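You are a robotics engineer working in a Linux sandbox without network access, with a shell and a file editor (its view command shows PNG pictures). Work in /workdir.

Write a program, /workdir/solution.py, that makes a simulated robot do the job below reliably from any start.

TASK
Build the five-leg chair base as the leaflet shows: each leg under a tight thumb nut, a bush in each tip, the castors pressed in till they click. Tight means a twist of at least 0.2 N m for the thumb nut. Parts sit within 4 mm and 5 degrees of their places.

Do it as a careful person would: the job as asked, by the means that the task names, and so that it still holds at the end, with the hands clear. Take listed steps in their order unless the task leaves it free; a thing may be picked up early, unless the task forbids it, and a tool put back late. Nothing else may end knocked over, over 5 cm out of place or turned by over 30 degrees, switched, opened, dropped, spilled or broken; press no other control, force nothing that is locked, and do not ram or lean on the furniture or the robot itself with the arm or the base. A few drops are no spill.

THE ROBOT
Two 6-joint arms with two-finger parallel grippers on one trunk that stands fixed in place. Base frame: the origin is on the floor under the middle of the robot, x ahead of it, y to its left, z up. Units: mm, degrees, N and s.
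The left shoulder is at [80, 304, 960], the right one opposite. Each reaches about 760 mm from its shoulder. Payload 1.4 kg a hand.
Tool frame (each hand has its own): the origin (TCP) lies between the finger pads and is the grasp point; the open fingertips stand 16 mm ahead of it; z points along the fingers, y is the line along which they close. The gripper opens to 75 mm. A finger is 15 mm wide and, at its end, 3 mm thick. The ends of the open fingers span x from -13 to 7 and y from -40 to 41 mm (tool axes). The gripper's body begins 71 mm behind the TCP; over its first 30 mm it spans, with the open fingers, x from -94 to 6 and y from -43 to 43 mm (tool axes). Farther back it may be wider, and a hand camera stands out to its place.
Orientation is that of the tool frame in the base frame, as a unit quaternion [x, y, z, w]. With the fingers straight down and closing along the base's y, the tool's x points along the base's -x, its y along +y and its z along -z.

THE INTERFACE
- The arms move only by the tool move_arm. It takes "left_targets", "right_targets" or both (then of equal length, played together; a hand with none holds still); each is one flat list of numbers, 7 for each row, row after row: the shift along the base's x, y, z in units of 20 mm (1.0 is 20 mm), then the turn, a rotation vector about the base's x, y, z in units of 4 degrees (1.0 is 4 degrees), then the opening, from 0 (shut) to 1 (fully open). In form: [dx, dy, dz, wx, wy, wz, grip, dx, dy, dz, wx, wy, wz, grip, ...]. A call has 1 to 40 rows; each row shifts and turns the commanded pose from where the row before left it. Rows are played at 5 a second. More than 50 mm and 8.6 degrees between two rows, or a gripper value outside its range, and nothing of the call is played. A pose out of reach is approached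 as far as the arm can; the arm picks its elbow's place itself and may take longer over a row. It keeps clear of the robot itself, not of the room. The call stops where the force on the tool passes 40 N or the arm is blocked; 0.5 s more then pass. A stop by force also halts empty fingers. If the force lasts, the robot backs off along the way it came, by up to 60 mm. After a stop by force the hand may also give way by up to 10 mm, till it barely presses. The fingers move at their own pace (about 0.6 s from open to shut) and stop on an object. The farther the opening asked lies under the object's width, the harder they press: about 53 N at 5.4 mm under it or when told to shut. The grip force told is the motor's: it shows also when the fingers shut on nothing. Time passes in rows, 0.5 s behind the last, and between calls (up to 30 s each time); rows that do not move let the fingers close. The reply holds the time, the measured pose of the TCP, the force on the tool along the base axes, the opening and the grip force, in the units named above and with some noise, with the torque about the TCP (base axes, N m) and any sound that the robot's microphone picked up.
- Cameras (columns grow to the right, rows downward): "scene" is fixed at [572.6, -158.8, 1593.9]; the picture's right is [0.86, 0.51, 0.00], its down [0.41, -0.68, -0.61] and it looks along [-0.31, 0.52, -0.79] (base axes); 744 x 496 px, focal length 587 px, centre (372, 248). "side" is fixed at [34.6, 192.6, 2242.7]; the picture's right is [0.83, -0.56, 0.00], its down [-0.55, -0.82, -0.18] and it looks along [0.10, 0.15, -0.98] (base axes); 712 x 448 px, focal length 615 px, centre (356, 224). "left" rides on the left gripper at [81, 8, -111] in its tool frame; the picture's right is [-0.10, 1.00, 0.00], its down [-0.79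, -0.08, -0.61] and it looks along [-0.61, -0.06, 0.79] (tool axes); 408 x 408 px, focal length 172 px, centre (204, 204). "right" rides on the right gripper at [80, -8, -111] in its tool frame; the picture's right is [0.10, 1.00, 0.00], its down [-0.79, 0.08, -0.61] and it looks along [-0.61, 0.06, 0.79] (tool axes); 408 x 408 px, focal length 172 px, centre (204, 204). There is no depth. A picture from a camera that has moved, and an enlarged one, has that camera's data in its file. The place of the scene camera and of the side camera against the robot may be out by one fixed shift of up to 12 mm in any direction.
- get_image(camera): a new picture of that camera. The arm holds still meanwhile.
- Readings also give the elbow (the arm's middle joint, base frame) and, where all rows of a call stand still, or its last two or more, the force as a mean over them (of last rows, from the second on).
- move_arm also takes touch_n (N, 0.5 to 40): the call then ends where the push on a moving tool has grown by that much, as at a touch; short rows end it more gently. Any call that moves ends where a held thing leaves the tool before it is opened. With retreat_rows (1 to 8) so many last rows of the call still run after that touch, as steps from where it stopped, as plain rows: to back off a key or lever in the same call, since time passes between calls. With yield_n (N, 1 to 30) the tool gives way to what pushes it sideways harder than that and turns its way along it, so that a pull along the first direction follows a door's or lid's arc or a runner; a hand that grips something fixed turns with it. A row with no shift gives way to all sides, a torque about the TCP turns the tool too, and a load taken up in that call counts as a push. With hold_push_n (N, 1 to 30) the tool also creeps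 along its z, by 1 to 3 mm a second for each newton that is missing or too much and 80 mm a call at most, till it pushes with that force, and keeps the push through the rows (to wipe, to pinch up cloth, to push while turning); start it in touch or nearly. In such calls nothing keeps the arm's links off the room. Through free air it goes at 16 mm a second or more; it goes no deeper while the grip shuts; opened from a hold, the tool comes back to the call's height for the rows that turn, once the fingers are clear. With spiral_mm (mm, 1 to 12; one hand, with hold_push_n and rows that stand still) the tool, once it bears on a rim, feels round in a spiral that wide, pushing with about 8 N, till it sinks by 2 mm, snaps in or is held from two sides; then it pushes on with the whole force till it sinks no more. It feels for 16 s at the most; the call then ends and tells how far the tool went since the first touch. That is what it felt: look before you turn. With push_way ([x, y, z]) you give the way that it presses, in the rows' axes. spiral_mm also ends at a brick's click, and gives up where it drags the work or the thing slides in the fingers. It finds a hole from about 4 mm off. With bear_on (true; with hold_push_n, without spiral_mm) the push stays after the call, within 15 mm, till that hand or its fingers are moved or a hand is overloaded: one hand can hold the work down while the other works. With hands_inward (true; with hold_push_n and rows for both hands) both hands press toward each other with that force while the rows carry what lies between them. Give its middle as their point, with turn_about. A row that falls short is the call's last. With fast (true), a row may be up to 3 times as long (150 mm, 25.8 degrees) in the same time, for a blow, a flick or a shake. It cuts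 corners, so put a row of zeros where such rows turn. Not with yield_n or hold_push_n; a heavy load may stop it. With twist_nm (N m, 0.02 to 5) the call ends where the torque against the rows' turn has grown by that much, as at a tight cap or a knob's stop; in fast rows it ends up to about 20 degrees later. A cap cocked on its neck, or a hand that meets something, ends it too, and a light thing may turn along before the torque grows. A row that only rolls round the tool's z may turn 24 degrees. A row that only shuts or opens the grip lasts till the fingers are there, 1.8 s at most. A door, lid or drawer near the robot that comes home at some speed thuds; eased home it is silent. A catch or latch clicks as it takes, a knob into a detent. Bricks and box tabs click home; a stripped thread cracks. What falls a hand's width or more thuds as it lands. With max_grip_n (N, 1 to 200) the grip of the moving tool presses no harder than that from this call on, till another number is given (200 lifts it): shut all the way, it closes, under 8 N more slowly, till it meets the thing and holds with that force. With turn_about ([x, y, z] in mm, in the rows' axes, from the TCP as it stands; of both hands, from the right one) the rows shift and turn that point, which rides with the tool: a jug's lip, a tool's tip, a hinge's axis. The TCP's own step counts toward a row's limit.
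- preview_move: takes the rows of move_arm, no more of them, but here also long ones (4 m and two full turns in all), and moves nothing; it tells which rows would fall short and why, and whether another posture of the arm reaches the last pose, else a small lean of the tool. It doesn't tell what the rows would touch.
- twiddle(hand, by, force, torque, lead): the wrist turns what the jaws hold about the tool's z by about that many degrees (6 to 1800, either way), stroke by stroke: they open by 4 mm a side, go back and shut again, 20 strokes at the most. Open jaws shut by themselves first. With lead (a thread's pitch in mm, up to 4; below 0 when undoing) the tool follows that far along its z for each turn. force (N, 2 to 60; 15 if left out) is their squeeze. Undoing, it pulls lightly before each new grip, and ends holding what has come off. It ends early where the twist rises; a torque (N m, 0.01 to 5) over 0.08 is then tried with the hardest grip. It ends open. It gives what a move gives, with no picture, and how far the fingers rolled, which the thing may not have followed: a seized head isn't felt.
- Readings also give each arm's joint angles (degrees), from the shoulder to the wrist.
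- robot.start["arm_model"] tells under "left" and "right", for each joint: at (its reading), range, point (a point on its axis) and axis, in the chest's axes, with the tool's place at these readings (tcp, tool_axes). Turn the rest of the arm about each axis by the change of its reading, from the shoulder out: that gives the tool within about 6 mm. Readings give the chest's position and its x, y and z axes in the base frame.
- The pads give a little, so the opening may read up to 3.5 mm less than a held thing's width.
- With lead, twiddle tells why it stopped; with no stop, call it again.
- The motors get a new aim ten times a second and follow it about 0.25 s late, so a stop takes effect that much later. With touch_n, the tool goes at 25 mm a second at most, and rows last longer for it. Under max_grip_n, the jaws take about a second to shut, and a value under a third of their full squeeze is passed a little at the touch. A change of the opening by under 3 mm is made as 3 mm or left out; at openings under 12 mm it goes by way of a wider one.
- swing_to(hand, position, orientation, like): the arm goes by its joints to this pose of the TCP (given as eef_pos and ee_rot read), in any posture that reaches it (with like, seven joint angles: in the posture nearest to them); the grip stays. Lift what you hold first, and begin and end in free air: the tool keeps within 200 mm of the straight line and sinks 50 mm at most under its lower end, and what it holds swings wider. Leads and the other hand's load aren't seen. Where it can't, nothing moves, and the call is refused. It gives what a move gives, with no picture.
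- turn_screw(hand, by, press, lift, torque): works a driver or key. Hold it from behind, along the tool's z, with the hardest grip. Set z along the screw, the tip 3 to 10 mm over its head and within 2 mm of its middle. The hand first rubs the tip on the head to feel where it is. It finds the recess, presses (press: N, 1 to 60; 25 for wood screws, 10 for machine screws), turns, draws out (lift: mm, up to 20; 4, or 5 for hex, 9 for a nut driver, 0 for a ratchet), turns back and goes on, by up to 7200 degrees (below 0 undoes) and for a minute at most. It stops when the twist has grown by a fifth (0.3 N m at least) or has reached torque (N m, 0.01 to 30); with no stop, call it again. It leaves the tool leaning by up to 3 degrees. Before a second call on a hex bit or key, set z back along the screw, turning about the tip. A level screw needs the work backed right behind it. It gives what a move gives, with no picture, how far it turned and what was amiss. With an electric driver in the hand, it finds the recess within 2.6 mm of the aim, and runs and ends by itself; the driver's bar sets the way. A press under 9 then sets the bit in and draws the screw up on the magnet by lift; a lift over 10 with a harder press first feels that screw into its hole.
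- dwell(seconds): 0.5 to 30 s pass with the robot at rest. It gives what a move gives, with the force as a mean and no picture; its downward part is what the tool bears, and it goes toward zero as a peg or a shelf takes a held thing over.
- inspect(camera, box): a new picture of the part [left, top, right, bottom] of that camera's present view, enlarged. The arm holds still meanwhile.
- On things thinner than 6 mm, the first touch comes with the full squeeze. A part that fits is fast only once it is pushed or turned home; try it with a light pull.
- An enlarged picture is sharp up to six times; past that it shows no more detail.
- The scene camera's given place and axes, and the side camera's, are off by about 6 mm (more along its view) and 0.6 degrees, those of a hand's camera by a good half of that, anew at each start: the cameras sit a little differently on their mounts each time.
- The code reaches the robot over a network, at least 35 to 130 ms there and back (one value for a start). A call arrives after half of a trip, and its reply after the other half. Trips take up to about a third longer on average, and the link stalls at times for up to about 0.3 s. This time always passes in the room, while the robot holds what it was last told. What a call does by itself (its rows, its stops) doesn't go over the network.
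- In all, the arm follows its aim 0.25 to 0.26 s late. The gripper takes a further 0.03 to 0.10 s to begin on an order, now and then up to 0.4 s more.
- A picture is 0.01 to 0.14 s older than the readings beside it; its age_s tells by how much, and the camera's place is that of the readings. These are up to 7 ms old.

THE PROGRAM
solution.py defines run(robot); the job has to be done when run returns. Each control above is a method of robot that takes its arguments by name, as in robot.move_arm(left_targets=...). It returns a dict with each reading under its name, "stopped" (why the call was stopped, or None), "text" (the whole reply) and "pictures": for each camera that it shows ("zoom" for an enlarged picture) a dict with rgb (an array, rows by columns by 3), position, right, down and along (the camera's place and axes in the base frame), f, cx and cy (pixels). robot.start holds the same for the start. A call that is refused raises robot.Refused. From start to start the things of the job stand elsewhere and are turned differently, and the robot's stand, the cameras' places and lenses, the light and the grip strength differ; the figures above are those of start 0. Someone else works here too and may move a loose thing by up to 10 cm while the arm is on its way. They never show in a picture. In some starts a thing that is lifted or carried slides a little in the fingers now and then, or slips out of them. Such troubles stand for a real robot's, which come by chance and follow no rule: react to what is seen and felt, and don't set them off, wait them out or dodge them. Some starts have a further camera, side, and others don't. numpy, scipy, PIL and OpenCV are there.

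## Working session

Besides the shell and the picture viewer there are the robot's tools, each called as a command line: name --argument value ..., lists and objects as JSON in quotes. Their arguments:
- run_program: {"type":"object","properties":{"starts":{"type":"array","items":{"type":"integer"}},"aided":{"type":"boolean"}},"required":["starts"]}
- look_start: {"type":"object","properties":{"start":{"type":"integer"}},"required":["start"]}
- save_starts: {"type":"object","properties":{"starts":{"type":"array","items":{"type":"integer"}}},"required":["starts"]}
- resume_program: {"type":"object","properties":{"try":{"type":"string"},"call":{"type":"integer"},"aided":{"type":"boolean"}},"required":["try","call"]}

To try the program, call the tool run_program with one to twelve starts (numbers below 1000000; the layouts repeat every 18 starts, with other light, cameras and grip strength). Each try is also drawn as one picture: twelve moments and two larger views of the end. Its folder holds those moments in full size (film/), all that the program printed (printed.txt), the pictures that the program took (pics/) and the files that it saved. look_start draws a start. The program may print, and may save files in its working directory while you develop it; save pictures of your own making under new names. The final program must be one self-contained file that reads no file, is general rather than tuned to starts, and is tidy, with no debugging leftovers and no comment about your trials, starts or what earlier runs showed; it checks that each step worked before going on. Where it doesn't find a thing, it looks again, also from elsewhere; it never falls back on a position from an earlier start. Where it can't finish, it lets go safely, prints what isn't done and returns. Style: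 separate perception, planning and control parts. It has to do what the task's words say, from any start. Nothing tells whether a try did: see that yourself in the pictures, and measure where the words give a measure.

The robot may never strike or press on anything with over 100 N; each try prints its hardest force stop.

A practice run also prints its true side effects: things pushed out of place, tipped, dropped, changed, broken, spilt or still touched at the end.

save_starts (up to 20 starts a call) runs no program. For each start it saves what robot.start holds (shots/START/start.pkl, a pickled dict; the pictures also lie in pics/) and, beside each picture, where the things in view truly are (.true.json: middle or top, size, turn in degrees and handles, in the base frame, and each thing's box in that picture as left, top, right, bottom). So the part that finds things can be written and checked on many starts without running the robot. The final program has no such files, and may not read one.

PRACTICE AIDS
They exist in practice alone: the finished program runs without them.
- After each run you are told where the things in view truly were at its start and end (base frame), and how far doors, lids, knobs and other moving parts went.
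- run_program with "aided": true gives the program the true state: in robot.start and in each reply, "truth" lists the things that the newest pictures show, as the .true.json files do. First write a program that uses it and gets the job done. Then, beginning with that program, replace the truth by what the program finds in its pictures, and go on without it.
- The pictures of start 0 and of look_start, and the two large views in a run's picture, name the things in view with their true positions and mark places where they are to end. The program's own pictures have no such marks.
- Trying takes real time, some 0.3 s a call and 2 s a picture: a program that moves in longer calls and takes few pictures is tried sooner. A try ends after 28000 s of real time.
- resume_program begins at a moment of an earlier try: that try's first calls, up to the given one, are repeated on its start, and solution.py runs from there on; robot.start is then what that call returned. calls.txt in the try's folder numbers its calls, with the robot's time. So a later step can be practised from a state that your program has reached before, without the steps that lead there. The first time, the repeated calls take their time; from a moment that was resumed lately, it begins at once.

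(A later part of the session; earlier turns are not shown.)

```bash
cd /workdir; cat m/55_grasps*
```

```text
# =============================================================================
# Planning: grasps, and the chain of picks and puts that brings a part to its seat
# =============================================================================

class Grasps:
    """Ways to pinch a kind of part: poses of the tool in its frame, all round some closing lines.

    A line is a frame whose y runs between the pads, the width there, how far ahead
    of the TCP it may lie between the fingers (the best first), and a cost.
    """

    PAD_MIDDLE = -1.5
    PAD_CORNER = np.array([2.6, 0, 13])     # a pinch here keeps a tilted hand highest

    def __init__(self, kind, lines):
        rows = []
        for (frame, width, aheads, cost), flip in itertools.product(lines, (0, 180)):
            points = np.r_[finger_points(width + 4), hand_points("left", width + 4)]
            for rank, ahead in enumerate(aheads):
                pinch = np.array([self.PAD_MIDDLE, 0, ahead])
                poses = frame @ turn_y(np.arange(0, 360, 10.0)) @ turn_z(flip) @ shift(*-pinch)
                clear = ~inside(transform(poses, points), SHAPES[kind].solids, 1.4).any(1)
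                rows += [(pose, pinch, width, cost + 1.2 * rank, rank == 0 and cost < 6) for pose in poses[clear]]
        self.poses, self.pinches, self.widths, self.costs, self.chief = (np.array(column) for column in zip(*rows))


# A leg is best held near its hole, where a catch on the stud has no lever to turn it in the fingers.
GRASPS = {
    "leg": Grasps("leg", [(shift(-42, 0, 13.5), 24.8, (14,), 0)]
                  + [(shift(x, 0, 11) @ turn_x(roll), width, (11, 16), cost)
                     for x, cost in ((-20, 5), (10, 14), (40, 18)) for roll, width in ((0, 24.8), (90, 22))]),
    "nut": Grasps("nut", [(shift(z=11), 26.2, (9, 12, 14.5), 0), (shift(z=8), 26.2, (14.5,), 9)]),
    "bush": Grasps("bush", [(shift(z=19), 24.1, (9.5, 12.5), 0), (shift(z=5.5), 16.7, (11,), 3)]),
    "castor": Grasps("castor", [(shift(*CASTOR_AXLE), 48.6, (8, 15), 0),
                                (shift(*CASTOR_AXLE) @ shift(-14), 48.6, (8,), 1)]
                     + [(shift(*CASTOR_AXLE) @ shift(y=y) @ turn_y(-spin) @ turn_z(90), 50, (10,), 4)
                        for y in (-17, 17) for spin in (0, 47, -88)])}
RELEASE = {"leg": 6.0, "nut": 0.0, "bush": 8.0, "castor": 0.0}      # from this height a part drops home by itself
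HOVER = {"leg": 9.0, "nut": 9.0, "bush": 26.0, "castor": 28.0}      # this far over the rim it leaves its seat in view
STROKE = 95.0               # a nut is turned from this roll of the hand to its opposite
PRESSING_TILT = 43.0        # of the hand, at most
REGRASP_COST, FAIR, HOPELESS = 12.0, 30.0, 150.0


def hand_roll(side, tools):
    """How far tools that point down are turned from having the camera toward the shoulder."""
    return wrap(heading(-tools[..., :3, 0]) - heading(tools[..., :3, 3] - shoulder(side)))


def reach_costs(arm, tools):
    """How awkward tool poses are for the arm; infinite where it does not reach them."""
    joints = arm.errors.joints_for(tools)
    room = np.minimum(joints - JOINT_LOW, JOINT_HIGH - joints)
    strain = (np.maximum(1 - room / [10, 15, 28, 15, 35, 12], 0) ** 2).sum(-1)
    tilt, lean, elbow = angle_between(tools[..., :3, 2], -UP), joints[..., 4] - 90, joints[..., 2]
    stretch = 20 * np.maximum(1 - (elbow - JOINT_LOW[2]) / 30, 0) ** 2.5 + np.maximum(elbow - 135, 0) / 3
    stretch += sum(35 * (elbow < stall + 6) for stall in arm.stalls)
    stretch += np.maximum(joints[..., 0] - 60, 0)       # across the trunk
    return np.where((room >= 0).all(-1), 3 * strain + stretch + (tilt / 40) ** 2 + (lean / 50) ** 2, np.inf)


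def headroom_costs(arm, tools, height):
    """How ill the arm can take the tool straight up by that height and move it finely there."""
    tools = shift(z=height) @ tools
    return reach_costs(arm, tools) + 0.8 * np.maximum(52 - arm.errors.joints_for(tools)[..., 2], 0)


def clearance_costs(side, tools, opening, relief):
    """How cramped the hand is at tool poses; infinite where it would touch something."""
    fingers, hand = finger_points(opening), hand_points(side, opening)
    costs = np.where(relief.gap(tools, fingers, 2) > 1.2, 0.0, np.inf)
    for points, margin, height, cost in ((hand, 4, 3, np.inf), (fingers, 4, 2, 3), (fingers, 8, 2, 1),
                                         (hand, 8, 7, 4), (hand, 16, 12, 1.5)):
        left = np.flatnonzero(np.isfinite(costs))
        costs[left] += np.where(relief.gap(tools[left], points, margin) > height, 0, cost)
    return costs


def pose_costs(arm, tools, openings, relief):
    """The cost of putting the tool at each of any array of poses."""
    shape, openings = tools.shape[:-2], np.broadcast_to(openings, tools.shape[:-2]).ravel()
    tools, costs = tools.reshape(-1, 4, 4), np.full(len(openings), np.inf)
    near = np.flatnonzero((tools[:, 2, 2] < -0.37) & (length(tools[:, :3, 3] - shoulder(arm.side)) < 790))
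    for some in np.array_split(near, len(near) // 4000 + 1):
        costs[some] = reach_costs(arm, tools[some])
        some = some[np.isfinite(costs[some])]
        for opening in np.unique(openings[some]):
            alike = some[openings[some] == opening]
            costs[alike] += clearance_costs(arm.side, tools[alike], opening, relief)
        for mishap in arm.mishaps:
            costs[some] += 8 * (abs(tools[some] - mishap)[:, :2] < [0.35, 0.35, 0.35, 20]).all((1, 2))
    return costs.reshape(shape)


def pressing_costs(grasps):
    """How ill grasps of a castor suit a hard push along its stem; off the axle, the wheels roll out of the pinch."""
    levers = (transform(grasps, 8 * UP) - CASTOR_AXLE)[:, [0, 2]]
    return (angle_between(grasps[:, :3, 2], -UP) / 16) ** 2 + (length(levers) / 4.5) ** 2


def lookout(arm, point, distance, aside, relief):
    """A tool pose from which the hand's camera sees the point clear of the fingers, at an angle aside; or None."""
    slant, roll, share = grid(np.arange(-12, 55, 6.0), np.arange(-90, 91, 45.0), np.array([1, 0.85, 0.7]))
    tools = (shift(*point) @ turn_z(heading(point - shoulder(arm.side))) @ turn_y(-slant) @ turn_x(aside)
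             @ shift(z=distance * share) @ turn_z(roll) @ turn_y(12) @ FINGERS_DOWN @ shift(-80, 0, 111))
    costs = reach_costs(arm, tools) + (slant / 30) ** 2 + abs(roll) / 60 + 15 * (1 - share)
    costs[relief.gap(tools, np.r_[finger_points(FULL_OPENING), hand_points(arm.side, FULL_OPENING)], 25) < 20] = np.inf
    return tools[costs.argmin()] if np.isfinite(costs.min()) else None


def twins(part):
    """The poses that a part may be said to have: all those round its axis, if it is round."""
    if part.kind not in ROUND:
        return part.pose[None]
    upward = part.pose[2, :3]
    return part.pose @ turn_z(heading(upward) * (abs(upward[2]) < 0.9) + np.arange(0, 360, 15.0))


def free_spots(scene, relief, kind):
    """Places on the board with room round them: some that both arms reach, and some by the left one."""
    x, y = grid(*[np.arange(-half + 32, half - 31, 12.0) for half in BOARD_HALF])
    places = transform(scene.board.pose, np.c_[x, y, 0 * x])
    radii = np.array([length((places - shoulder(side))[:, :2]) for side in MIRROR])
    least = 36 if kind == "castor" else 24
    cramped = sum(relief.top(places, margin) > scene.level + 1 for margin in (least + 12, least + 28))
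    spots = []
    for remoteness, count in ((radii.max(0), 7 * (kind != "leg")), (abs(radii[0] - 380), 3 + 5 * (kind == "leg"))):
        ranks = np.where(relief.top(places, least) > scene.level + 1, np.inf, remoteness + 35 * cramped)
        for _ in range(count):
            if np.isfinite(ranks.min()):
                spots.append(places[ranks.argmin()])
                ranks[length(places - spots[-1]) < 40 + 30 * (kind == "leg")] = np.inf
    return spots


# For a kind and a way of lying: turns by which a part may be let go askew, to topple into that way.
TOPPLES = {**{("leg", way): [turn_x(-28), turn_x(28)] for way in (0, 1, 3)}, ("castor", 0): [turn_y(-32)],
           ("nut", 0): [turn_y(20)], ("nut", 1): [turn_y(12)], ("bush", 1): [turn_y(15), turn_y(30), turn_y(-20)]}


def stagings(scene, relief, kind, rests):
    """Poses in which a part can be put down, the numbers of the states they lead to, and which are askew."""
    shape, yaws, rows = SHAPES[kind], turn_z(np.arange(0, 360, 15.0)), []
    points = shape.edges(np.array([0, 0, 500.0]))[0][::3]
    for spot, number in itertools.product(free_spots(scene, relief, kind), rests):
        rest, first = RESTS[kind][number], len(rows)
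        poses = shift(*spot) @ yaws @ rest
        under = relief.top(transform(poses, points), 10)
        roomy = (under < scene.level + 1).all(1) & ((under < scene.level - 1).mean(1) < 0.15)
        for yaw, pose in zip(yaws[roomy], poses[roomy]):
            state = first if stands(kind, rest) else len(rows)
            rows.append((pose, state, False))
            for topple in TOPPLES.get((kind, number), []) * (len(rests) > 2):
                askew = topple @ rest
                askew[:3, 3] += transform(rest, MIDDLES[kind]) - transform(askew, MIDDLES[kind])
                askew[2, 3] += (8 if kind == "leg" else 3) - transform(askew, points)[:, 2].min()
                rows.append((shift(*spot) @ yaw @ askew, state, True))
    poses, states, askew = zip(*rows) if rows else ((), (), ())
    return np.reshape(poses, (-1, 4, 4)), np.array(states, int), np.array(askew, bool)


class Pick:
    """A planned pick: the tool's pose, the opening, and the part's pose in the tool frame once the pads bear."""

    def __init__(self, planner, cost, arm, part, pose, number, tool, opening):
        grasps = GRASPS[part.kind]
        self.planner, self.cost, self.arm, self.part, self.opening = planner, cost, arm, part, opening
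        self.pinch, self.width = grasps.pinches[number], grasps.widths[number]
        self.hold, self.twin, self.tools = inverse(grasps.poses[number]), inverse(part.pose) @ pose, tool[None]


# How a pick may differ from a true grasp: turns of the hand about its x, y and z, to which the part gives way, and
# rises. Where the arm only just reaches a part, the pads may take it with their corners.
TRUE, SKEWED, CORNERED = range(3)
SKEWS = {TRUE: ([0], [0], [0], [0]),
         SKEWED: ([-20, -12, 0, 12, 20], [0], [-30, -15, 0, 15, 30], [0]),
         CORNERED: ([-20, -10, 0, 10, 20], [-3.3, 0, 3.3], [-30, -15, 0, 15, 30], [0, 2.5])}


class Planner:
    """Finds by value iteration what it costs to get a part of one kind from each grasp to an open seat.

    With no open seat the aim is only to get it out of the way. A wide planner also
    tries the unusual ways of lying. A part that has been begun stays in its seat.
    """

    def __init__(self, scene, arms, kind, places, wide=False, begun=False):
        self.scene, self.arms, self.kind, self.begun, self.relief = scene, arms, kind, begun, scene.relief()
        rests = range(0 if begun else len(RESTS[kind]) if wide else 1 + (kind == "castor"))
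        self.crowded = self.relief.plus(scene.shunned)
        self.stagings, states, askew = stagings(scene, self.crowded, kind, rests)
        swivel = {"leg": 0, "castor": 180 if begun else 90}.get(kind, 180)
        self.spins = np.arange(-swivel, swivel + 1, 15.0)
        self.places = np.repeat(places, len(self.spins)).tolist()
        self.seats = np.reshape([scene.seat(kind, place) @ turn_z(self.spins) for place in places], (-1, 4, 4))
        grasps = GRASPS[kind]
        self.retaking = self._retaking_costs(grasps) if kind == "castor" and not begun else None
        seat = {arm: self._seat_costs(arm, grasps.poses, grasps.widths).min(0, initial=np.inf) for arm in arms}
        put = {arm: self._put_costs(arm, self.stagings, grasps.poses, grasps.widths) for arm in arms}
        self.onward = np.full(len(states), np.inf if places else 0.0) + 10 * askew
        for _ in range(5):
            self.holding = {arm: np.minimum(seat[arm], (put[arm] + self.onward[:, None]).min(0, initial=np.inf))
                            + grasps.costs for arm in arms}
            if places:
                picks = np.min([(put[arm] + self.holding[arm]).min(1) for arm in arms], 0)
                values = np.full(len(states), np.inf)
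                np.minimum.at(values, states[~askew], picks[~askew])
                self.onward = REGRASP_COST + values[states] + 10 * askew

    def _put_costs(self, arm, poses, grasps, widths):
        return pose_costs(arm, shift(z=0.5) @ poses[..., None, :, :] @ grasps, widths + 16, self.relief)

    def _entry_costs(self, arm, grasps, widths):
        """The costs of having the hand at and over the seats: a row for each seat, a column for each grasp."""
        tools = self.seats[:, None] @ grasps
        costs = pose_costs(arm, shift(z=RELEASE[self.kind]) @ tools, widths + 10, self.relief)
        left = np.isfinite(costs)
        costs[left] += headroom_costs(arm, tools[left], ENTRY[self.kind] + HOVER[self.kind] + arm.LAST_STRETCH)
        costs += angle_between(abs(grasps[:, :3, 1]), np.array([0, 1.0, 0])) ** 2 / 20
        return costs + (angle_between(grasps[:, :3, 2], -UP) / 16) ** 2

    def _retaking_costs(self, grasps):
        """What it costs to take a castor anew in each of its seats, to swivel it outward and press it in."""
        best = np.inf
        for arm in self.arms:
            costs = self._entry_costs(arm, grasps.poses, grasps.widths).reshape(-1, len(self.spins), len(grasps.poses))
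            best = np.minimum(best, (costs + costs[:, self.spins == 0] + pressing_costs(grasps.poses)).min(-1))
        return REGRASP_COST + np.minimum(0.6 * best, 80)[..., None]

    def _seat_costs(self, arm, grasps, widths):
        costs = self._entry_costs(arm, grasps, widths)
        tilts, cameras = angle_between(grasps[:, :3, 2], -UP), transform(grasps, [80, 0, -111])
        if self.kind == "nut":
            costs[:, tilts > 6] = np.inf
            return costs + abs(hand_roll(arm.side, self.seats[:, None] @ grasps) - STROKE) / 25
        if self.kind != "castor":
            return costs + 3 * (self.kind == "leg") * (cameras[:, 0] > 0)
        spins = abs(self.spins[:, None])
        if self.begun:
            return costs + pressing_costs(grasps) + 25 * (spins > 0) + spins / 3
        # A castor that goes in with an odd grasp is taken anew to be pressed. The wheels must not hide its stem.
        costs = costs.reshape(-1, len(self.spins), len(grasps))
        odd = np.isinf(costs[:, self.spins == 0]) | (tilts > PRESSING_TILT)
        sight = heading((cameras - CASTOR_AXLE)[:, [2, 0]])
        costs += 25 * np.clip(np.minimum(sight + 18, 54 - sight) / 8, 0, 1) + spins / 25
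        return (costs + np.where(odd, self.retaking, pressing_costs(grasps))).reshape(-1, len(grasps))

    def best_pick(self, part, manner=SKEWED, relief=None):
        """The pick of this part that leads to a seat most cheaply, if there is one."""
        grasps, poses, best, cornered = GRASPS[self.kind], twins(part), None, manner == CORNERED
        *turns, rises = map(np.array, SKEWS[manner])
        leans, pitches, rolls, rises = grid(*turns, rises[:1 + stands(part.kind, part.pose)])
        skews = turn_x(leans) @ turn_z(rolls) @ turn_y(pitches)
        skew_costs = (leans / 9) ** 2 + (rolls / 14) ** 2 + rises
        tilts = angle_between((poses[:, None] @ grasps.poses)[..., :3, 2], -UP)
        usable = (tilts < 72) & (grasps.chief & (tilts > 25) | (not cornered))
        for arm, (spare, cost) in itertools.product(self.arms, ((18, 0), (11, 2.5))):
            twin, number = np.nonzero(np.isfinite(self.holding[arm]) & usable)
            tools = poses[twin] @ grasps.poses[number] @ shift(*grasps.pinches[number].T)
            slant = 90 - angle_between(tools[:, :3, 1], UP)
            pinches = np.where(cornered, Grasps.PAD_CORNER, grasps.pinches[number])
            tools = shift(z=rises) @ tools[:, None] @ skews @ shift(*-pinches.T)[:, None]
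            openings = grasps.widths[number] + spare
            costs = pose_costs(arm, tools, openings[:, None], relief or self.relief) + skew_costs + cost
            costs += (self.holding[arm][number] + (slant / 15) ** 2)[:, None]
            if self.kind == "castor" and part.pose[2, 2] > 0.95 and not self.begun:     # to be drawn out of the rack
                left = np.isfinite(costs)
                costs[left] += headroom_costs(arm, tools[left], RACK_HEIGHT + 10)
            if costs.min(initial=np.inf) < (best.cost if best else HOPELESS):
                row, column = np.unravel_index(costs.argmin(), costs.shape)
                best = Pick(self, costs.min(), arm, part, poses[twin[row]], number[row], tools[row, column],
                            openings[row])
        return best

    def destination(self, arm):
        """Where the arm best takes what it holds: the place (None for the board) and the part's pose there."""
        grasp, width, drops = inverse(arm.hold)[None], np.array([arm.width]), np.array([[0], [2], [4.5]])
        poses = shift(z=drops) @ self.stagings
        put = self._put_costs(arm, poses, grasp, width)[..., 0] + np.minimum(self.onward, 1e3) + 3 * drops
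        seat = self._seat_costs(arm, grasp, width)[:, 0]
        if seat.min(initial=np.inf) < put.min(initial=np.inf):
            return self.places[seat.argmin()], self.seats[seat.argmin()]
        return None, poses.reshape(-1, 4, 4)[put.argmin()] if np.isfinite(put).any() else self._any_way_down(arm)

    def _any_way_down(self, arm):
        """A pose just over the board, or over where it came from, for a part that lies oddly in the fingers."""
        spots = np.array([middle(arm.load), *free_spots(self.scene, self.crowded, self.kind)])
        number, tilt, roll = grid(np.arange(len(spots)), np.arange(0, 61, 15.0), np.arange(-105, 106, 15.0))
        turns = turn_z(heading(spots[number] - shoulder(arm.side))) @ turn_y(-tilt) @ turn_z(roll) @ FINGERS_DOWN
        tools = shift(*(spots[number] - transform(turns @ arm.hold, MIDDLES[self.kind])).T) @ turns
        tools = np.r_[tools, [arm.load.pose @ inverse(arm.hold)]]
        points = np.r_[arm.points(), finger_points(arm.width + 16)]
        tools = shift(z=3 - self.relief.gap(tools, points, 5)) @ tools
        heights = transform(tools @ arm.hold, MIDDLES[self.kind])[:, 2]
        return tools[(reach_costs(arm, tools) + heights + 25 * (np.r_[number, 0] == 0)).argmin()] @ arm.hold


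class Drag:
    """A planned pull with the shut fingers on a part that is too far off for a pinch; they bear on it with weight."""

    opening = 0.0
    NEEDLESS = 550.0        # nearer to a shoulder than this, no part is dragged

    def __init__(self, cost, arm, part, tools, weight):
        self.cost, self.arm, self.part, self.tools, self.weight = cost, arm, part, tools, weight


def plan_drag(arms, part, relief):
    """The drag that brings the part nearest to an arm, if there is one; the relief is without the part."""
    outline, centre, drag = part.points(), middle(part), None
    arm = min(arms, key=lambda arm: length(centre - shoulder(arm.side)))
    away = (centre - shoulder(arm.side)) * [1, 1, 0]
    if length(away) < Drag.NEEDLESS:
        return None
    away = unit(away)
    rim = outline[(outline @ (UP + 0.4 * away)).argmax()]
    rim = np.r_[(centre + away * ((rim - centre) @ away))[:2], rim[2]]
    # The back of the lower finger hooks over the far rim; where that is out of reach, the tip bears short of it.
    tilt, side, past = grid(np.arange(36, 69, 1.0), np.array([-1, 1]), np.r_[2:11:2, -3:-16:-3])
    back, short = np.maximum(past, 0), np.maximum(-past, 0)
    tools = (shift(*rim) @ turn_z(heading(away)) @ shift(-short) @ turn_y(-tilt) @ turn_z(90 * side) @ FINGERS_DOWN
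             @ shift(-Grasps.PAD_MIDDLE, -side * (3 + 0.16 * back), back - FINGERTIP))
    costs = pose_costs(arm, tools, 0.0, relief) + tilt / 4 + np.where(short, 25 + short, 40 / past)
    tools, weights, costs = (values[np.isfinite(costs)] for values in (tools, np.where(short, 4, 2), costs))
    for turn, distance in itertools.product(np.arange(-60, 61, 15.0), (20, 35, 50)):
        moves = np.linspace(0, -distance, 4)[:, None] * transform(turn_z(turn), away)
        if len(tools) and relief.top(outline + moves[1:, None], 3).max() < outline[:, 2].min() + 3:
            paths = shift(*moves.T) @ tools[:, None]
            totals = costs + pose_costs(arm, paths[:, 1:], 0.0, relief).mean(1) + 0.4 * moves[-1] @ away
            if totals.min() < (drag.cost if drag else np.inf):
                drag = Drag(totals.min(), arm, part, paths[totals.argmin()], weights[totals.argmin()])
    return drag


def next_move(scene, planner, part, depth=0):
    """The pick of a part, or else what has to come first: a drag, or the pick of a part that is in the way."""
    arms, others = planner.arms, [other for other in scene.loose if other is not part]
    move = planner.best_pick(part)
    if move or depth > 2:
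        return move
    wanted = planner.best_pick(part, SKEWED, scene.relief(without=others))
    drag = plan_drag(arms, part, scene.relief(without=[part]))
    if not wanted:
        wanted = plan_drag(arms, part, scene.relief(without=scene.loose))
        if drag and drag.cost < wanted.cost + 8:
            return drag
    if wanted:
        near = [other for other in others if length(other.position - part.position) < 300]
        clashing = [other for other in near if np.isinf(
            clearance_costs(wanted.arm.side, wanted.tools, wanted.opening, Relief(0.0).plus([other]))).any()]
        for other in sorted(clashing or near, key=lambda other: length(other.position - part.position))[:2]:
            move = move or next_move(scene, Planner(scene, arms, other.kind, [], True), other, depth + 1)
    return move or drag


def obstructs(part, kind, seat):
    """Whether a loose part lies where one of this kind comes down to a seat."""
    solids = [solid for height in (0, 15, 30) for solid in Body(kind, shift(z=height) @ seat).solids()]
    return inside(part.points(), solids, 1).mean() > 0.02


def choose_move(scene, arms, kind, places):
    """What is best done next to fit a part of this kind at one of the places; the plain ways are tried first."""
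    parts = scene.supply(kind)
    begun = [(part, place) for part in parts if (place := scene.place_under(kind, part.pose)) is not None]
    if begun:
        parts, places = [begun[0][0]], [begun[0][1]]
    for other in scene.loose:
        if not (begun and other in parts) and any(obstructs(other, kind, scene.seat(kind, place)) for place in places):
            if move := next_move(scene, Planner(scene, arms, other.kind, [], True), other):
                return move
    best = None
    for wide in (False, True):
        planner = Planner(scene, arms, kind, places, wide, bool(begun))
        for manner in (TRUE, SKEWED):
            picks = [best] + [planner.best_pick(part, manner) for part in parts]
            best = min(filter(None, picks), key=lambda pick: pick.cost, default=None)
            if best and (begun or best.cost < FAIR):
                return best
    if best:
        return best
    moves = (next_move(scene, planner, part) for part in parts)
    return next((move for move in moves if move), None)


# =============================================================================
# Planning: where the hub has to stand
# =============================================================================

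def hub_costs(scene, hubs):
    """How ill each of these poses of the hub suits the work that is left, which is mostly the left arm's."""
    def over(values, limit):
        return np.maximum(values - limit, 0)

    foot = transform(scene.mount.pose, shoulder("left"))
    studs, sockets = (length((transform(hubs, transform(SPOKES, [radius, 0, 0])) - foot)[..., :2])
                      for radius in (STUD_RADIUS, SOCKET_RADIUS))
    no_nut, no_castor = (np.array([(kind, place) not in scene.fitted for place in PLACES])
                         for kind in ("nut", "castor"))
    tipping = 0.5 * over(scene.overhangs(hubs), 8)
    costs = over(studs, 460) @ no_nut + (over(sockets, 565) + over(205, sockets) + tipping) @ no_castor
    wheels = transform(SPOKES, [(x, y, 0) for x in (150, 190, 230) for y in (-25, 0, 25)]).reshape(-1, 3)
    for margin, cost in ((4, 60), (12, 20), (22, 6)):
        costs += cost * (scene.ground.top(transform(hubs, wheels), margin) > scene.level + 58).any(1)
    return costs


def hub_goal(scene, gain):
    """The shift that brings the hub to a place better by that gain without sweeping anything along, or None."""
    moves = np.c_[(*grid(*[np.arange(-150, 151, 6.0)] * 2), np.zeros(51 ** 2))]
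    moves = moves[(length(moves) == 0) | (length(moves) > 14)]
    costs = hub_costs(scene, shift(*moves.T) @ scene.hub.pose) + 0.05 * length(moves)
    others, outline = Relief(0.0).plus([scene.board, scene.leaflet, *scene.loose]), scene.hub.points()[::2]
    before = others.top(outline, 8) > scene.level + 3
    for share in (0.25, 0.5, 0.75, 1.0):
        touched = others.top(outline + share * moves[:, None], 8) > scene.level + 3
        costs += 8 * (touched & ~before).any(1)
    return moves[costs.argmin()] if costs[length(moves).argmin()] - costs.min() > gain else None


def hub_grasp(scene, arm, way):
    """A tool pose and the width there for sliding the hub that way: at its ring or, once legs hide that, at a leg."""
    centre, legs = scene.hub.position, [scene.fitted["leg", place] for place in PLACES if ("nut", place) in scene.fast]
    if legs:
        grasps, width = GRASPS["leg"], 24.8
        tools = np.concatenate([leg.pose @ grasps.poses[grasps.widths == width] for leg in legs])
        costs = abs(np.cross(tools[:, :3, 3] - centre, unit(way))[:, 2]) / 8 + (tools[:, 2, 3] - centre[2]) / 2
    else:
        tilt, roll, height = grid(np.arange(0, 41, 4.0), np.arange(-30, 31, 6.0), np.arange(42, 47, 1.0))
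        tools = (shift(*centre) @ shift(z=height) @ turn_z(heading(centre - shoulder(arm.side)) + roll)
                 @ turn_y(-tilt) @ FINGERS_DOWN @ shift(-Grasps.PAD_MIDDLE, 0, -12))
        costs, width = 2 * height + abs(roll) / 15, 59.0
    costs += pose_costs(arm, tools, width + 11, scene.relief()) + reach_costs(arm, shift(*way) @ tools)
    if np.isinf(costs.min()):
        raise Trouble("the hub cannot be reached")
    return tools[costs.argmin()], width
```

```bash
cd /workdir; cat m/60_control.py; cat m/80_job.py
```

```text
# =============================================================================
# Control
# =============================================================================

class Arm:
    """One arm: its readings, its true pose and its moves.

    Friction makes a joint trail its command, the more the heavier its load, and the arm's
    weight pulls it off by BIAS, so every path is played with that much lead. Where a place has to
    be hit closely, all joints run one way over the last stretch, which leaves their friction known.
    """

    LAG = np.array([0.3, 0.75, 0.25, 0.6, 0.62, 0.55])
    LAG_PER_LOAD = np.array([0.0, 0.07, 0.11, 0.4, 0.9, 0.0])       # degrees / N m
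    BIAS = np.array([0.0, -0.26, -0.15, 0.0, 0.05, 0.0])
    STIFFNESS = np.array([80.0, 80.0, 80.0, 10.0, 10.0, 10.0])      # N m / rad
    LAST_STRETCH = 20.0
    ROW_SHIFT, ROW_TURN, MAX_ROWS = 48.0, 8.3, 40
    RESOLUTION = np.repeat([0.1, 0.01], 3)                          # of a row

    def __init__(self, robot, side, picture):
        self.robot, self.side, self.lens = robot, side, Lens(picture)
        self.take_readings(robot.start)
        self.commanded, self.command, self.grip = self.joints, forward(side, self.joints), self.width
        self.errors = ArmErrors(side, inverse(self.command) @ stated_camera_pose(picture))
        self.sense, self.correction = np.zeros(6), np.eye(4)
        self.aim = np.zeros(3)                  # how far off a goal round about here the arm has to be sent
        self.stretch = None                     # the joints at the end of the last approach, and their way
        self.load, self.hold = None, None       # the part in the fingers and its pose in the tool frame
        self.clicked = False
        self.venture, self.mishaps = None, []   # the tool pose that it is at work at, and those where work failed
        self.stalls = []                        # the elbow's readings at which its own friction has stopped it
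        self.anchor()

    # ---- readings and true poses

    def take_readings(self, reply):
        joints, position, quaternion, force, moment = (
            np.array(reply[f"{self.side}_{name}"], float)
            for name in ("joint angles", "eef_pos", "ee_rot", "contact_force", "moment"))
        joints = np.delete(joints, 2)
        pose = make_pose(position, Rotation.from_quat(quaternion).as_matrix())
        weights = np.array([1.0, 1.0, 1.0, 0.5, 0.5, 0.5])
        slopes = jacobian(self.side, joints) * weights[:, None]
        miss = difference(pose, forward(self.side, joints)) * weights
        self.joints = joints + np.linalg.solve(slopes.T @ slopes + np.eye(6), slopes.T @ miss)
        self.force, self.moment, self.time = force, moment, reply["time_s"]
        self.width, self.squeeze = reply[f"{self.side}_grip_width"], reply[f"{self.side}_finger_force"]

    def listen(self, reply):
        self.clicked |= any(sound in reply["text"].partition("heard")[2] for sound in ("snap", "click"))
        return reply

    def tool_at(self, joints):
        return self.correction @ self.errors.links(joints, self.sense)[-1]

    @property
    def tool(self):
        return self.tool_at(self.joints)

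    def joints_for(self, tool):
        return within_limits(self.errors.joints_for(inverse(self.correction) @ tool))

    def correct(self, camera):
        """Takes the camera's fitted pose as the truth round about here."""
        self.correction = camera.pose @ inverse(self.tool @ self.errors.mount()) @ self.correction

    @property
    def load_pose(self):
        return self.tool @ self.hold

    def points(self):
        """Points on the hand and on what it holds (tool frame)."""
        load = transform(self.hold, self.load.shape.points[::3]) if self.load else np.zeros((0, 3))
        return np.r_[finger_points(self.width), hand_points(self.side, self.width), load]

    # ---- pictures

    def view(self, picture, camera=None):
        """A view of this arm's camera, in which the hand itself is hidden."""
        view = View(picture, camera or Camera(self.tool @ self.errors.mount()))
        for corners in hand_hulls(self.width):
            view.hide(transform(view.camera.pose @ inverse(self.errors.mount()), corners), 1.0)
        return view

    def picture(self):
        return self.listen(self.robot.get_image(camera=self.side))["pictures"][self.side]

    def look(self):
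        return self.view(self.picture())

    def looks(self, spots):
        """A wide view and close ones of the spots (middle and radius) that the camera covers."""
        wide = self.look()
        return [wide] + [view for view in (self.look_at(*spot, wide.camera) for spot in spots) if view]

    def look_at(self, point, radius, camera=None):
        """An enlarged view round a point, or None where the camera does not cover it."""
        camera = camera or Camera(self.tool @ self.errors.mount())
        box = self.lens.box_round(transform(inverse(camera.pose), point), radius)
        return box and self.view(self.listen(self.robot.inspect(camera=self.side, box=box))["pictures"]["zoom"], camera)

    # ---- moves

    def call(self, name, **options):
        reply = self.listen(getattr(self.robot, name)(**options))
        self.take_readings(reply)
        return reply

    def send(self, commands, grip=None, **options):
        """Plays commanded joint angles, a row for each; returns why the arm was stopped, if it was."""
        self.grip = float(np.clip(self.grip if grip is None else grip, 0, FULL_OPENING))
        rows, pace = [], 3 if options.get("fast") else 1
        for joints in commands:
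            for goal in self._stages(joints, pace):
                step = np.round(difference(goal, self.command) / self.RESOLUTION) * self.RESOLUTION
                self.command = nudge(step, self.command[:3, 3]) @ self.command
                rows.append(np.r_[step[:3] / 20, step[3:] / 4, self.grip / FULL_OPENING])
            self.commanded = joints
        for first in range(0, len(rows), self.MAX_ROWS):
            targets = np.concatenate(rows[first:first + self.MAX_ROWS]).tolist()
            reply = self.call("move_arm", **{f"{self.side}_targets": targets}, **options)
            if stopped := reply["stopped"] or "out of reach" in reply["text"] and "sent out of its reach":
                self.anchor()
                if self.load and "left the tool" in stopped:
                    raise Trouble(f"the {self.load.kind} slipped out of the fingers")
                return stopped
        return None

    def _stages(self, joints, pace):
        """As few poses as the rows allow on the joints' line to a command; a shortcut would bend a push aside."""
        for count in itertools.count(1):
            poses = forward(self.side, np.linspace(self.commanded, joints, count + 1))
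            steps = difference(poses[1:], poses[:-1]) / pace
            if length(steps[:, :3]).max() < self.ROW_SHIFT and length(steps[:, 3:]).max() < self.ROW_TURN:
                return poses[1:]

    def anchor(self):
        """Sets the command anew to where the arm is, as a stop leaves it unknown."""
        self.commanded, ease = self.joints, within_limits(self.joints + self.BIAS)
        goal = forward(self.side, ease)
        with contextlib.suppress(self.robot.Refused):
            self.call("swing_to", hand=self.side, position=goal[:3, 3].tolist(),
                      orientation=Rotation.from_matrix(goal[:3, :3]).as_quat().tolist(),
                      like=np.insert(self.joints, 2, 0).tolist())
            self.commanded = ease
        self.command = forward(self.side, self.commanded)

    def lag(self, joints):
        return self.LAG + self.LAG_PER_LOAD * abs(gravity_torques(self.side, joints))

    def lead(self, force, point=None):
        """How far the joints' commands must run ahead for a point on the tool (base frame) to push so."""
        return np.degrees(np.degrees(jacobian(self.side, self.joints, point)[:3].T @ force) / 1000 / self.STIFFNESS)

    def go(self, path, grip=None, rest=2, force=None, since=None, again=True):
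        """Moves along a path of joint readings that leads on from here, or from since, pushing with that force."""
        commands, joints, run = [], self.joints if since is None else since, np.zeros(6)
        ahead = self.BIAS + (0 if force is None else self.lead(force))
        for target, lag in zip(path, self.lag(path)):
            step, joints = target - joints, target
            self.sense = np.clip(self.sense + step / 0.1, -1, 1)
            run = np.where(run * step < 0, 0, run) + step
            commands.append(target + ahead + lag * np.clip(run / 0.05, -1, 1))
        stopped = self.send(commands + commands[-1:] * rest, grip)
        if stopped and self.joints[2] < STRETCHED:
            if again:
                return self.go(path[length(path - self.joints).argmin():], grip, rest, force, again=False)
            self.stalls.append(min(self.joints[2], 31))
        if stopped:
            raise Trouble(f"the {self.side} arm was {stopped}")
        return None

    def lift(self, height, step=8.0):
        """Raises the tool; a stretched arm that keeps being stopped by its own friction is drawn in briskly."""
        path = self.line(raised(self.errors, self.tool, height), step)
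        try:
            self.go(path, again=False)
        except Trouble:
            if self.joints[2] > STRETCHED:
                raise
            self.go(path[-1:] + [0, -6, 12, -6, 0, 0])

    def push(self, goal, force, point, stir=0.0, wiggle=0.0):
        """Aims for a goal close by, and has a point (base frame) push with that force besides.

        Meanwhile a level force, stir, goes once round and the tool wiggles about the upright through the point.
        """
        joints = self.joints_for(goal)
        ways = np.sign(joints - self.joints) * (abs(joints - self.joints) > 0.3)
        self.sense = np.where(ways, ways, self.sense)
        turns = np.arange(0, 360, 15.0) if stir else np.zeros(0)
        forces = [force + transform(turn_z(turn), [stir, 0, 0]) for turn in turns] + [force] * 3
        path = self.joints_for(about_upright(point, np.r_[wiggle * np.sin(np.radians(4 * turns)), 0, 0, 0]) @ goal)
        return self.send(path + self.BIAS + self.lag(joints) * ways + [self.lead(each, point) for each in forces])

    def set_grip(self, grip, rows=3, **options):
        """Opens or shuts the fingers while the joints are left at ease."""
        return self.send([self.joints + self.BIAS] * rows, grip, **options)

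    def line(self, goal, step=12.0):
        """Joint readings along the straight line from the tool's true pose to the goal."""
        start = self.tool
        way = difference(goal, start)
        count = int(max(length(way[:3]), 4 * length(way[3:])) / step) + 1
        joints = self.joints_for(np.array([blend(start, goal, k / count) for k in range(count + 1)]))
        sense = np.clip(self.sense + (joints[-1] - joints[0]) / 0.1, -1, 1)
        return joints[1:] + ArmErrors.BACKLASH * sense

    def approach(self, goal, point, touching=False):
        """Brings a point (tool frame) straight down to its place at the goal; returns by how much it misses that."""
        target, self.venture = transform(goal, point), goal
        end = self.joints_for(shift(*self.aim) @ goal)
        way = one_way_down(self.side, end, target, self.LAST_STRETCH)
        end = end + ArmErrors.BACKLASH * np.sign(way)
        self.go(np.r_[self.line(self.tool_at(end - way))[:-1], [end - way], np.linspace(end - way, end, 9)])
        self.stretch = end, way
        miss = transform(self.tool, point) - target
        self.aim -= 0.55 * np.clip(miss, [-3, -3, -7], [3, 3, 0 if touching else 3])
        return miss

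    def go_on(self):
        """Carries the last approach on by a step that the shoulder's friction cannot swallow."""
        start, way = self.stretch
        self.stretch = start + way * 0.6 / max(way[1], 1.4), way
        self.go(np.linspace(start, self.stretch[0], 4)[1:], since=start)

    def lower(self, goal, point, tolerance=1.6):
        """Approaches a pose till the point (tool frame) lands close enough; returns by how much it misses."""
        for spare in (0.0, 0.4, 0.8, 1.2, 1.7, 2.3, 3.0):
            miss = self.approach(goal, point)
            if length(miss * [1, 1, 0.7]) < tolerance + spare:
                return miss
            if miss[2] > 10 - 1.5 * spare:
                break
        raise Trouble("the hand met something on its way down")

    def release(self, spare, lift):
        """Eases the joints, opens the fingers by that much and lifts them away, backing out if one is underneath."""
        self.set_grip(0, 2)
        self.load = None
        self.set_grip(self.width + spare)
        if abs(self.tool[2, 1]) > 0.6:
            self.go(self.line(self.tool @ shift(z=-26), 5))
        self.lift(lift)


# =============================================================================
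# The job
# =============================================================================

class Job:
    """Fits the parts kind by kind, and gets back to a known state after each trouble."""

    MOVES = 30              # at most, for each kind of part
    RETAKES = 5             # of a castor in its seat
    HUB_SHIFTS = 6
    PATIENCE = 6000.0       # s, for the whole job
    SEARCHES = [(300.0, (-30, 30)), (240.0, (-35, 0, 35)), (340.0, (-10, 42))]      # distance and angles aside

    def __init__(self, robot):
        self.robot, self.shop = robot, Workshop(robot)
        self.arms = list(self.shop.arms.values())
        self.scene = self.handler = None
        self.seat = None            # kind and place at which a hand is at work
        self.counts = collections.Counter()

    @property
    def time(self):
        return max(arm.time for arm in self.arms)

    def do(self):
        shop = self.shop
        shop.get_ready()
        self.scene, self.handler = shop.scene, Handler(shop)
        shop.survey(shop.tiles())
        self.place_hub(7)
        self.work()
        for place in PLACES:
            if ("castor", place) in self.scene.fitted:
                self.seat = "castor", place
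                self.attempt(shop.visit, *self.seat)
        self.work()

    def place_hub(self, gain):
        while self.counts["hub"] < self.HUB_SHIFTS and (way := hub_goal(self.scene, gain)) is not None:
            self.counts["hub"] += 1
            self.attempt(self.handler.shift_hub, self.shop.arms["left"], way)

    def work(self):
        """Goes on with the first kind of part that is still wanted somewhere, till there is none.

        A kind that has been given up is tried anew if other parts have been fitted since.
        """
        scene, most = self.scene, -1
        while len(scene.fitted) > most:
            most = len(scene.fitted)
            for kind in ORDER:
                self.counts[kind] = self.counts[kind, "searches"] = 0
            while kinds := [kind for kind in ORDER if scene.open_places(kind) and self.counts[kind] < self.MOVES]:
                self.counts[kinds[0]] += 1
                self.advance(kinds[0])

    def advance(self, kind):
        if self.time > self.PATIENCE:
            raise Trouble("the job takes too long")
        move = choose_move(self.scene, self.arms, kind, self.scene.open_places(kind))
        if move is None:
            self.search(kind)
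        else:
            self.attempt(self.carry_out, move)

    def carry_out(self, move):
        if isinstance(move, Drag):
            return self.handler.drag(move)
        arm, kind = move.arm, move.part.kind
        place = self.scene.place_under(kind, move.part.pose)
        self.seat = None if place is None else (kind, place)
        if self.seat and kind == "castor" and self.counts[self.seat] == self.RETAKES:
            print("not done: a castor is in and has been pressed, but it was not heard to click")
            self.scene.loose.remove(move.part)
            self.scene.fast.add(self.seat)
            return self.scene.fit(move.part, place)
        guesses = self.handler.grasp(move)
        if not guesses:
            return None
        if self.seat:
            self.counts[self.seat] += 1
            return Seating(self.shop, arm, place, arm.load_pose).finish(anyhow=self.counts[self.seat] > 2)
        self.handler.pick_up(arm, guesses)
        move.planner.relief = self.scene.relief()
        place, pose = move.planner.destination(arm)
        if place is None:
            return self.handler.put_down(arm, pose)
        self.seat, seating = (kind, place), Seating(self.shop, arm, place, pose)
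        seating.enter()
        return seating.finish()

    def search(self, kind):
        """Looks into the open seats and over the whole table, each time from elsewhere; at last gives the kind up."""
        number = self.counts[kind, "searches"]
        self.counts[kind, "searches"] += 1
        if number == len(self.SEARCHES):
            self.counts[kind] = self.MOVES
            return
        for arm in self.arms:
            arm.stalls.clear()
        self.place_hub(30)
        for place in self.scene.open_places(kind):
            self.attempt(self.shop.visit, kind, place)
        if self.scene.open_places(kind):
            self.attempt(self.shop.survey, self.shop.tiles(), TILE / 2, *self.SEARCHES[number], True)

    def attempt(self, step, *arguments):
        try:
            step(*arguments)
        except Exception as trouble:
            self.note(trouble)
            self.recover()
        finally:
            self.seat = None

    def note(self, trouble):
        print(f"trouble at {self.time:.0f} s: {trouble}")
        for arm in self.arms:
            arm.mishaps += [] if arm.venture is None else [arm.venture]

    def recover(self):
        """Frees the hands, and looks again round where they were and at the seat they worked at."""
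        shop, scene = self.shop, self.scene
        places = [np.r_[arm.tool[:2, 3], scene.level] for arm in self.arms if arm.side not in shop.parked]
        for _ in range(4):
            try:
                self.clear_hands()
                shop.relocate_board()
                if self.seat:
                    shop.visit(*self.seat)
                for half, distance, asides, thorough in ((130, 330, (-17, 17), False), (170, 300, (-32, 32), True)):
                    if not thorough or scene.lacks_parts():
                        shop.survey(places, half, distance, asides, thorough)
                return
            except Exception as trouble:
                self.note(trouble)
        raise Trouble("the hands do not get clear")

    def clear_hands(self):
        for arm in self.arms:
            if arm.side not in self.shop.parked:
                self.handler.get_clear(arm)

    def finish(self):
        """Leaves the hands empty and out of the way, and tells what is not done."""
        with contextlib.suppress(Trouble, self.robot.Refused):
            if self.handler:
                self.clear_hands()
        if not any(arm.squeeze > 5 and arm.width > 5 for arm in self.arms):
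            with contextlib.suppress(Trouble, self.robot.Refused):
                self.shop.park(*self.arms)
        fitted = collections.Counter(kind for kind, _ in (self.scene.fitted if self.scene else ()))
        for kind in ORDER:
            if fitted[kind] < len(PLACES):
                print(f"not done: {len(PLACES) - fitted[kind]} of the {len(PLACES)} places lack their {kind}")
        for (kind, place), part in self.scene.fitted.items() if self.scene else ():
            if abs(swing := self.scene.swing(kind, place, part.pose)) > 5:
                print(f"not done: a {kind} is in, but turned by {abs(swing):.0f} degrees")


def run(robot):
    job = Job(robot)
    try:
        job.do()
    except Exception as trouble:
        print(f"gave up: {trouble}")
    job.finish()
```

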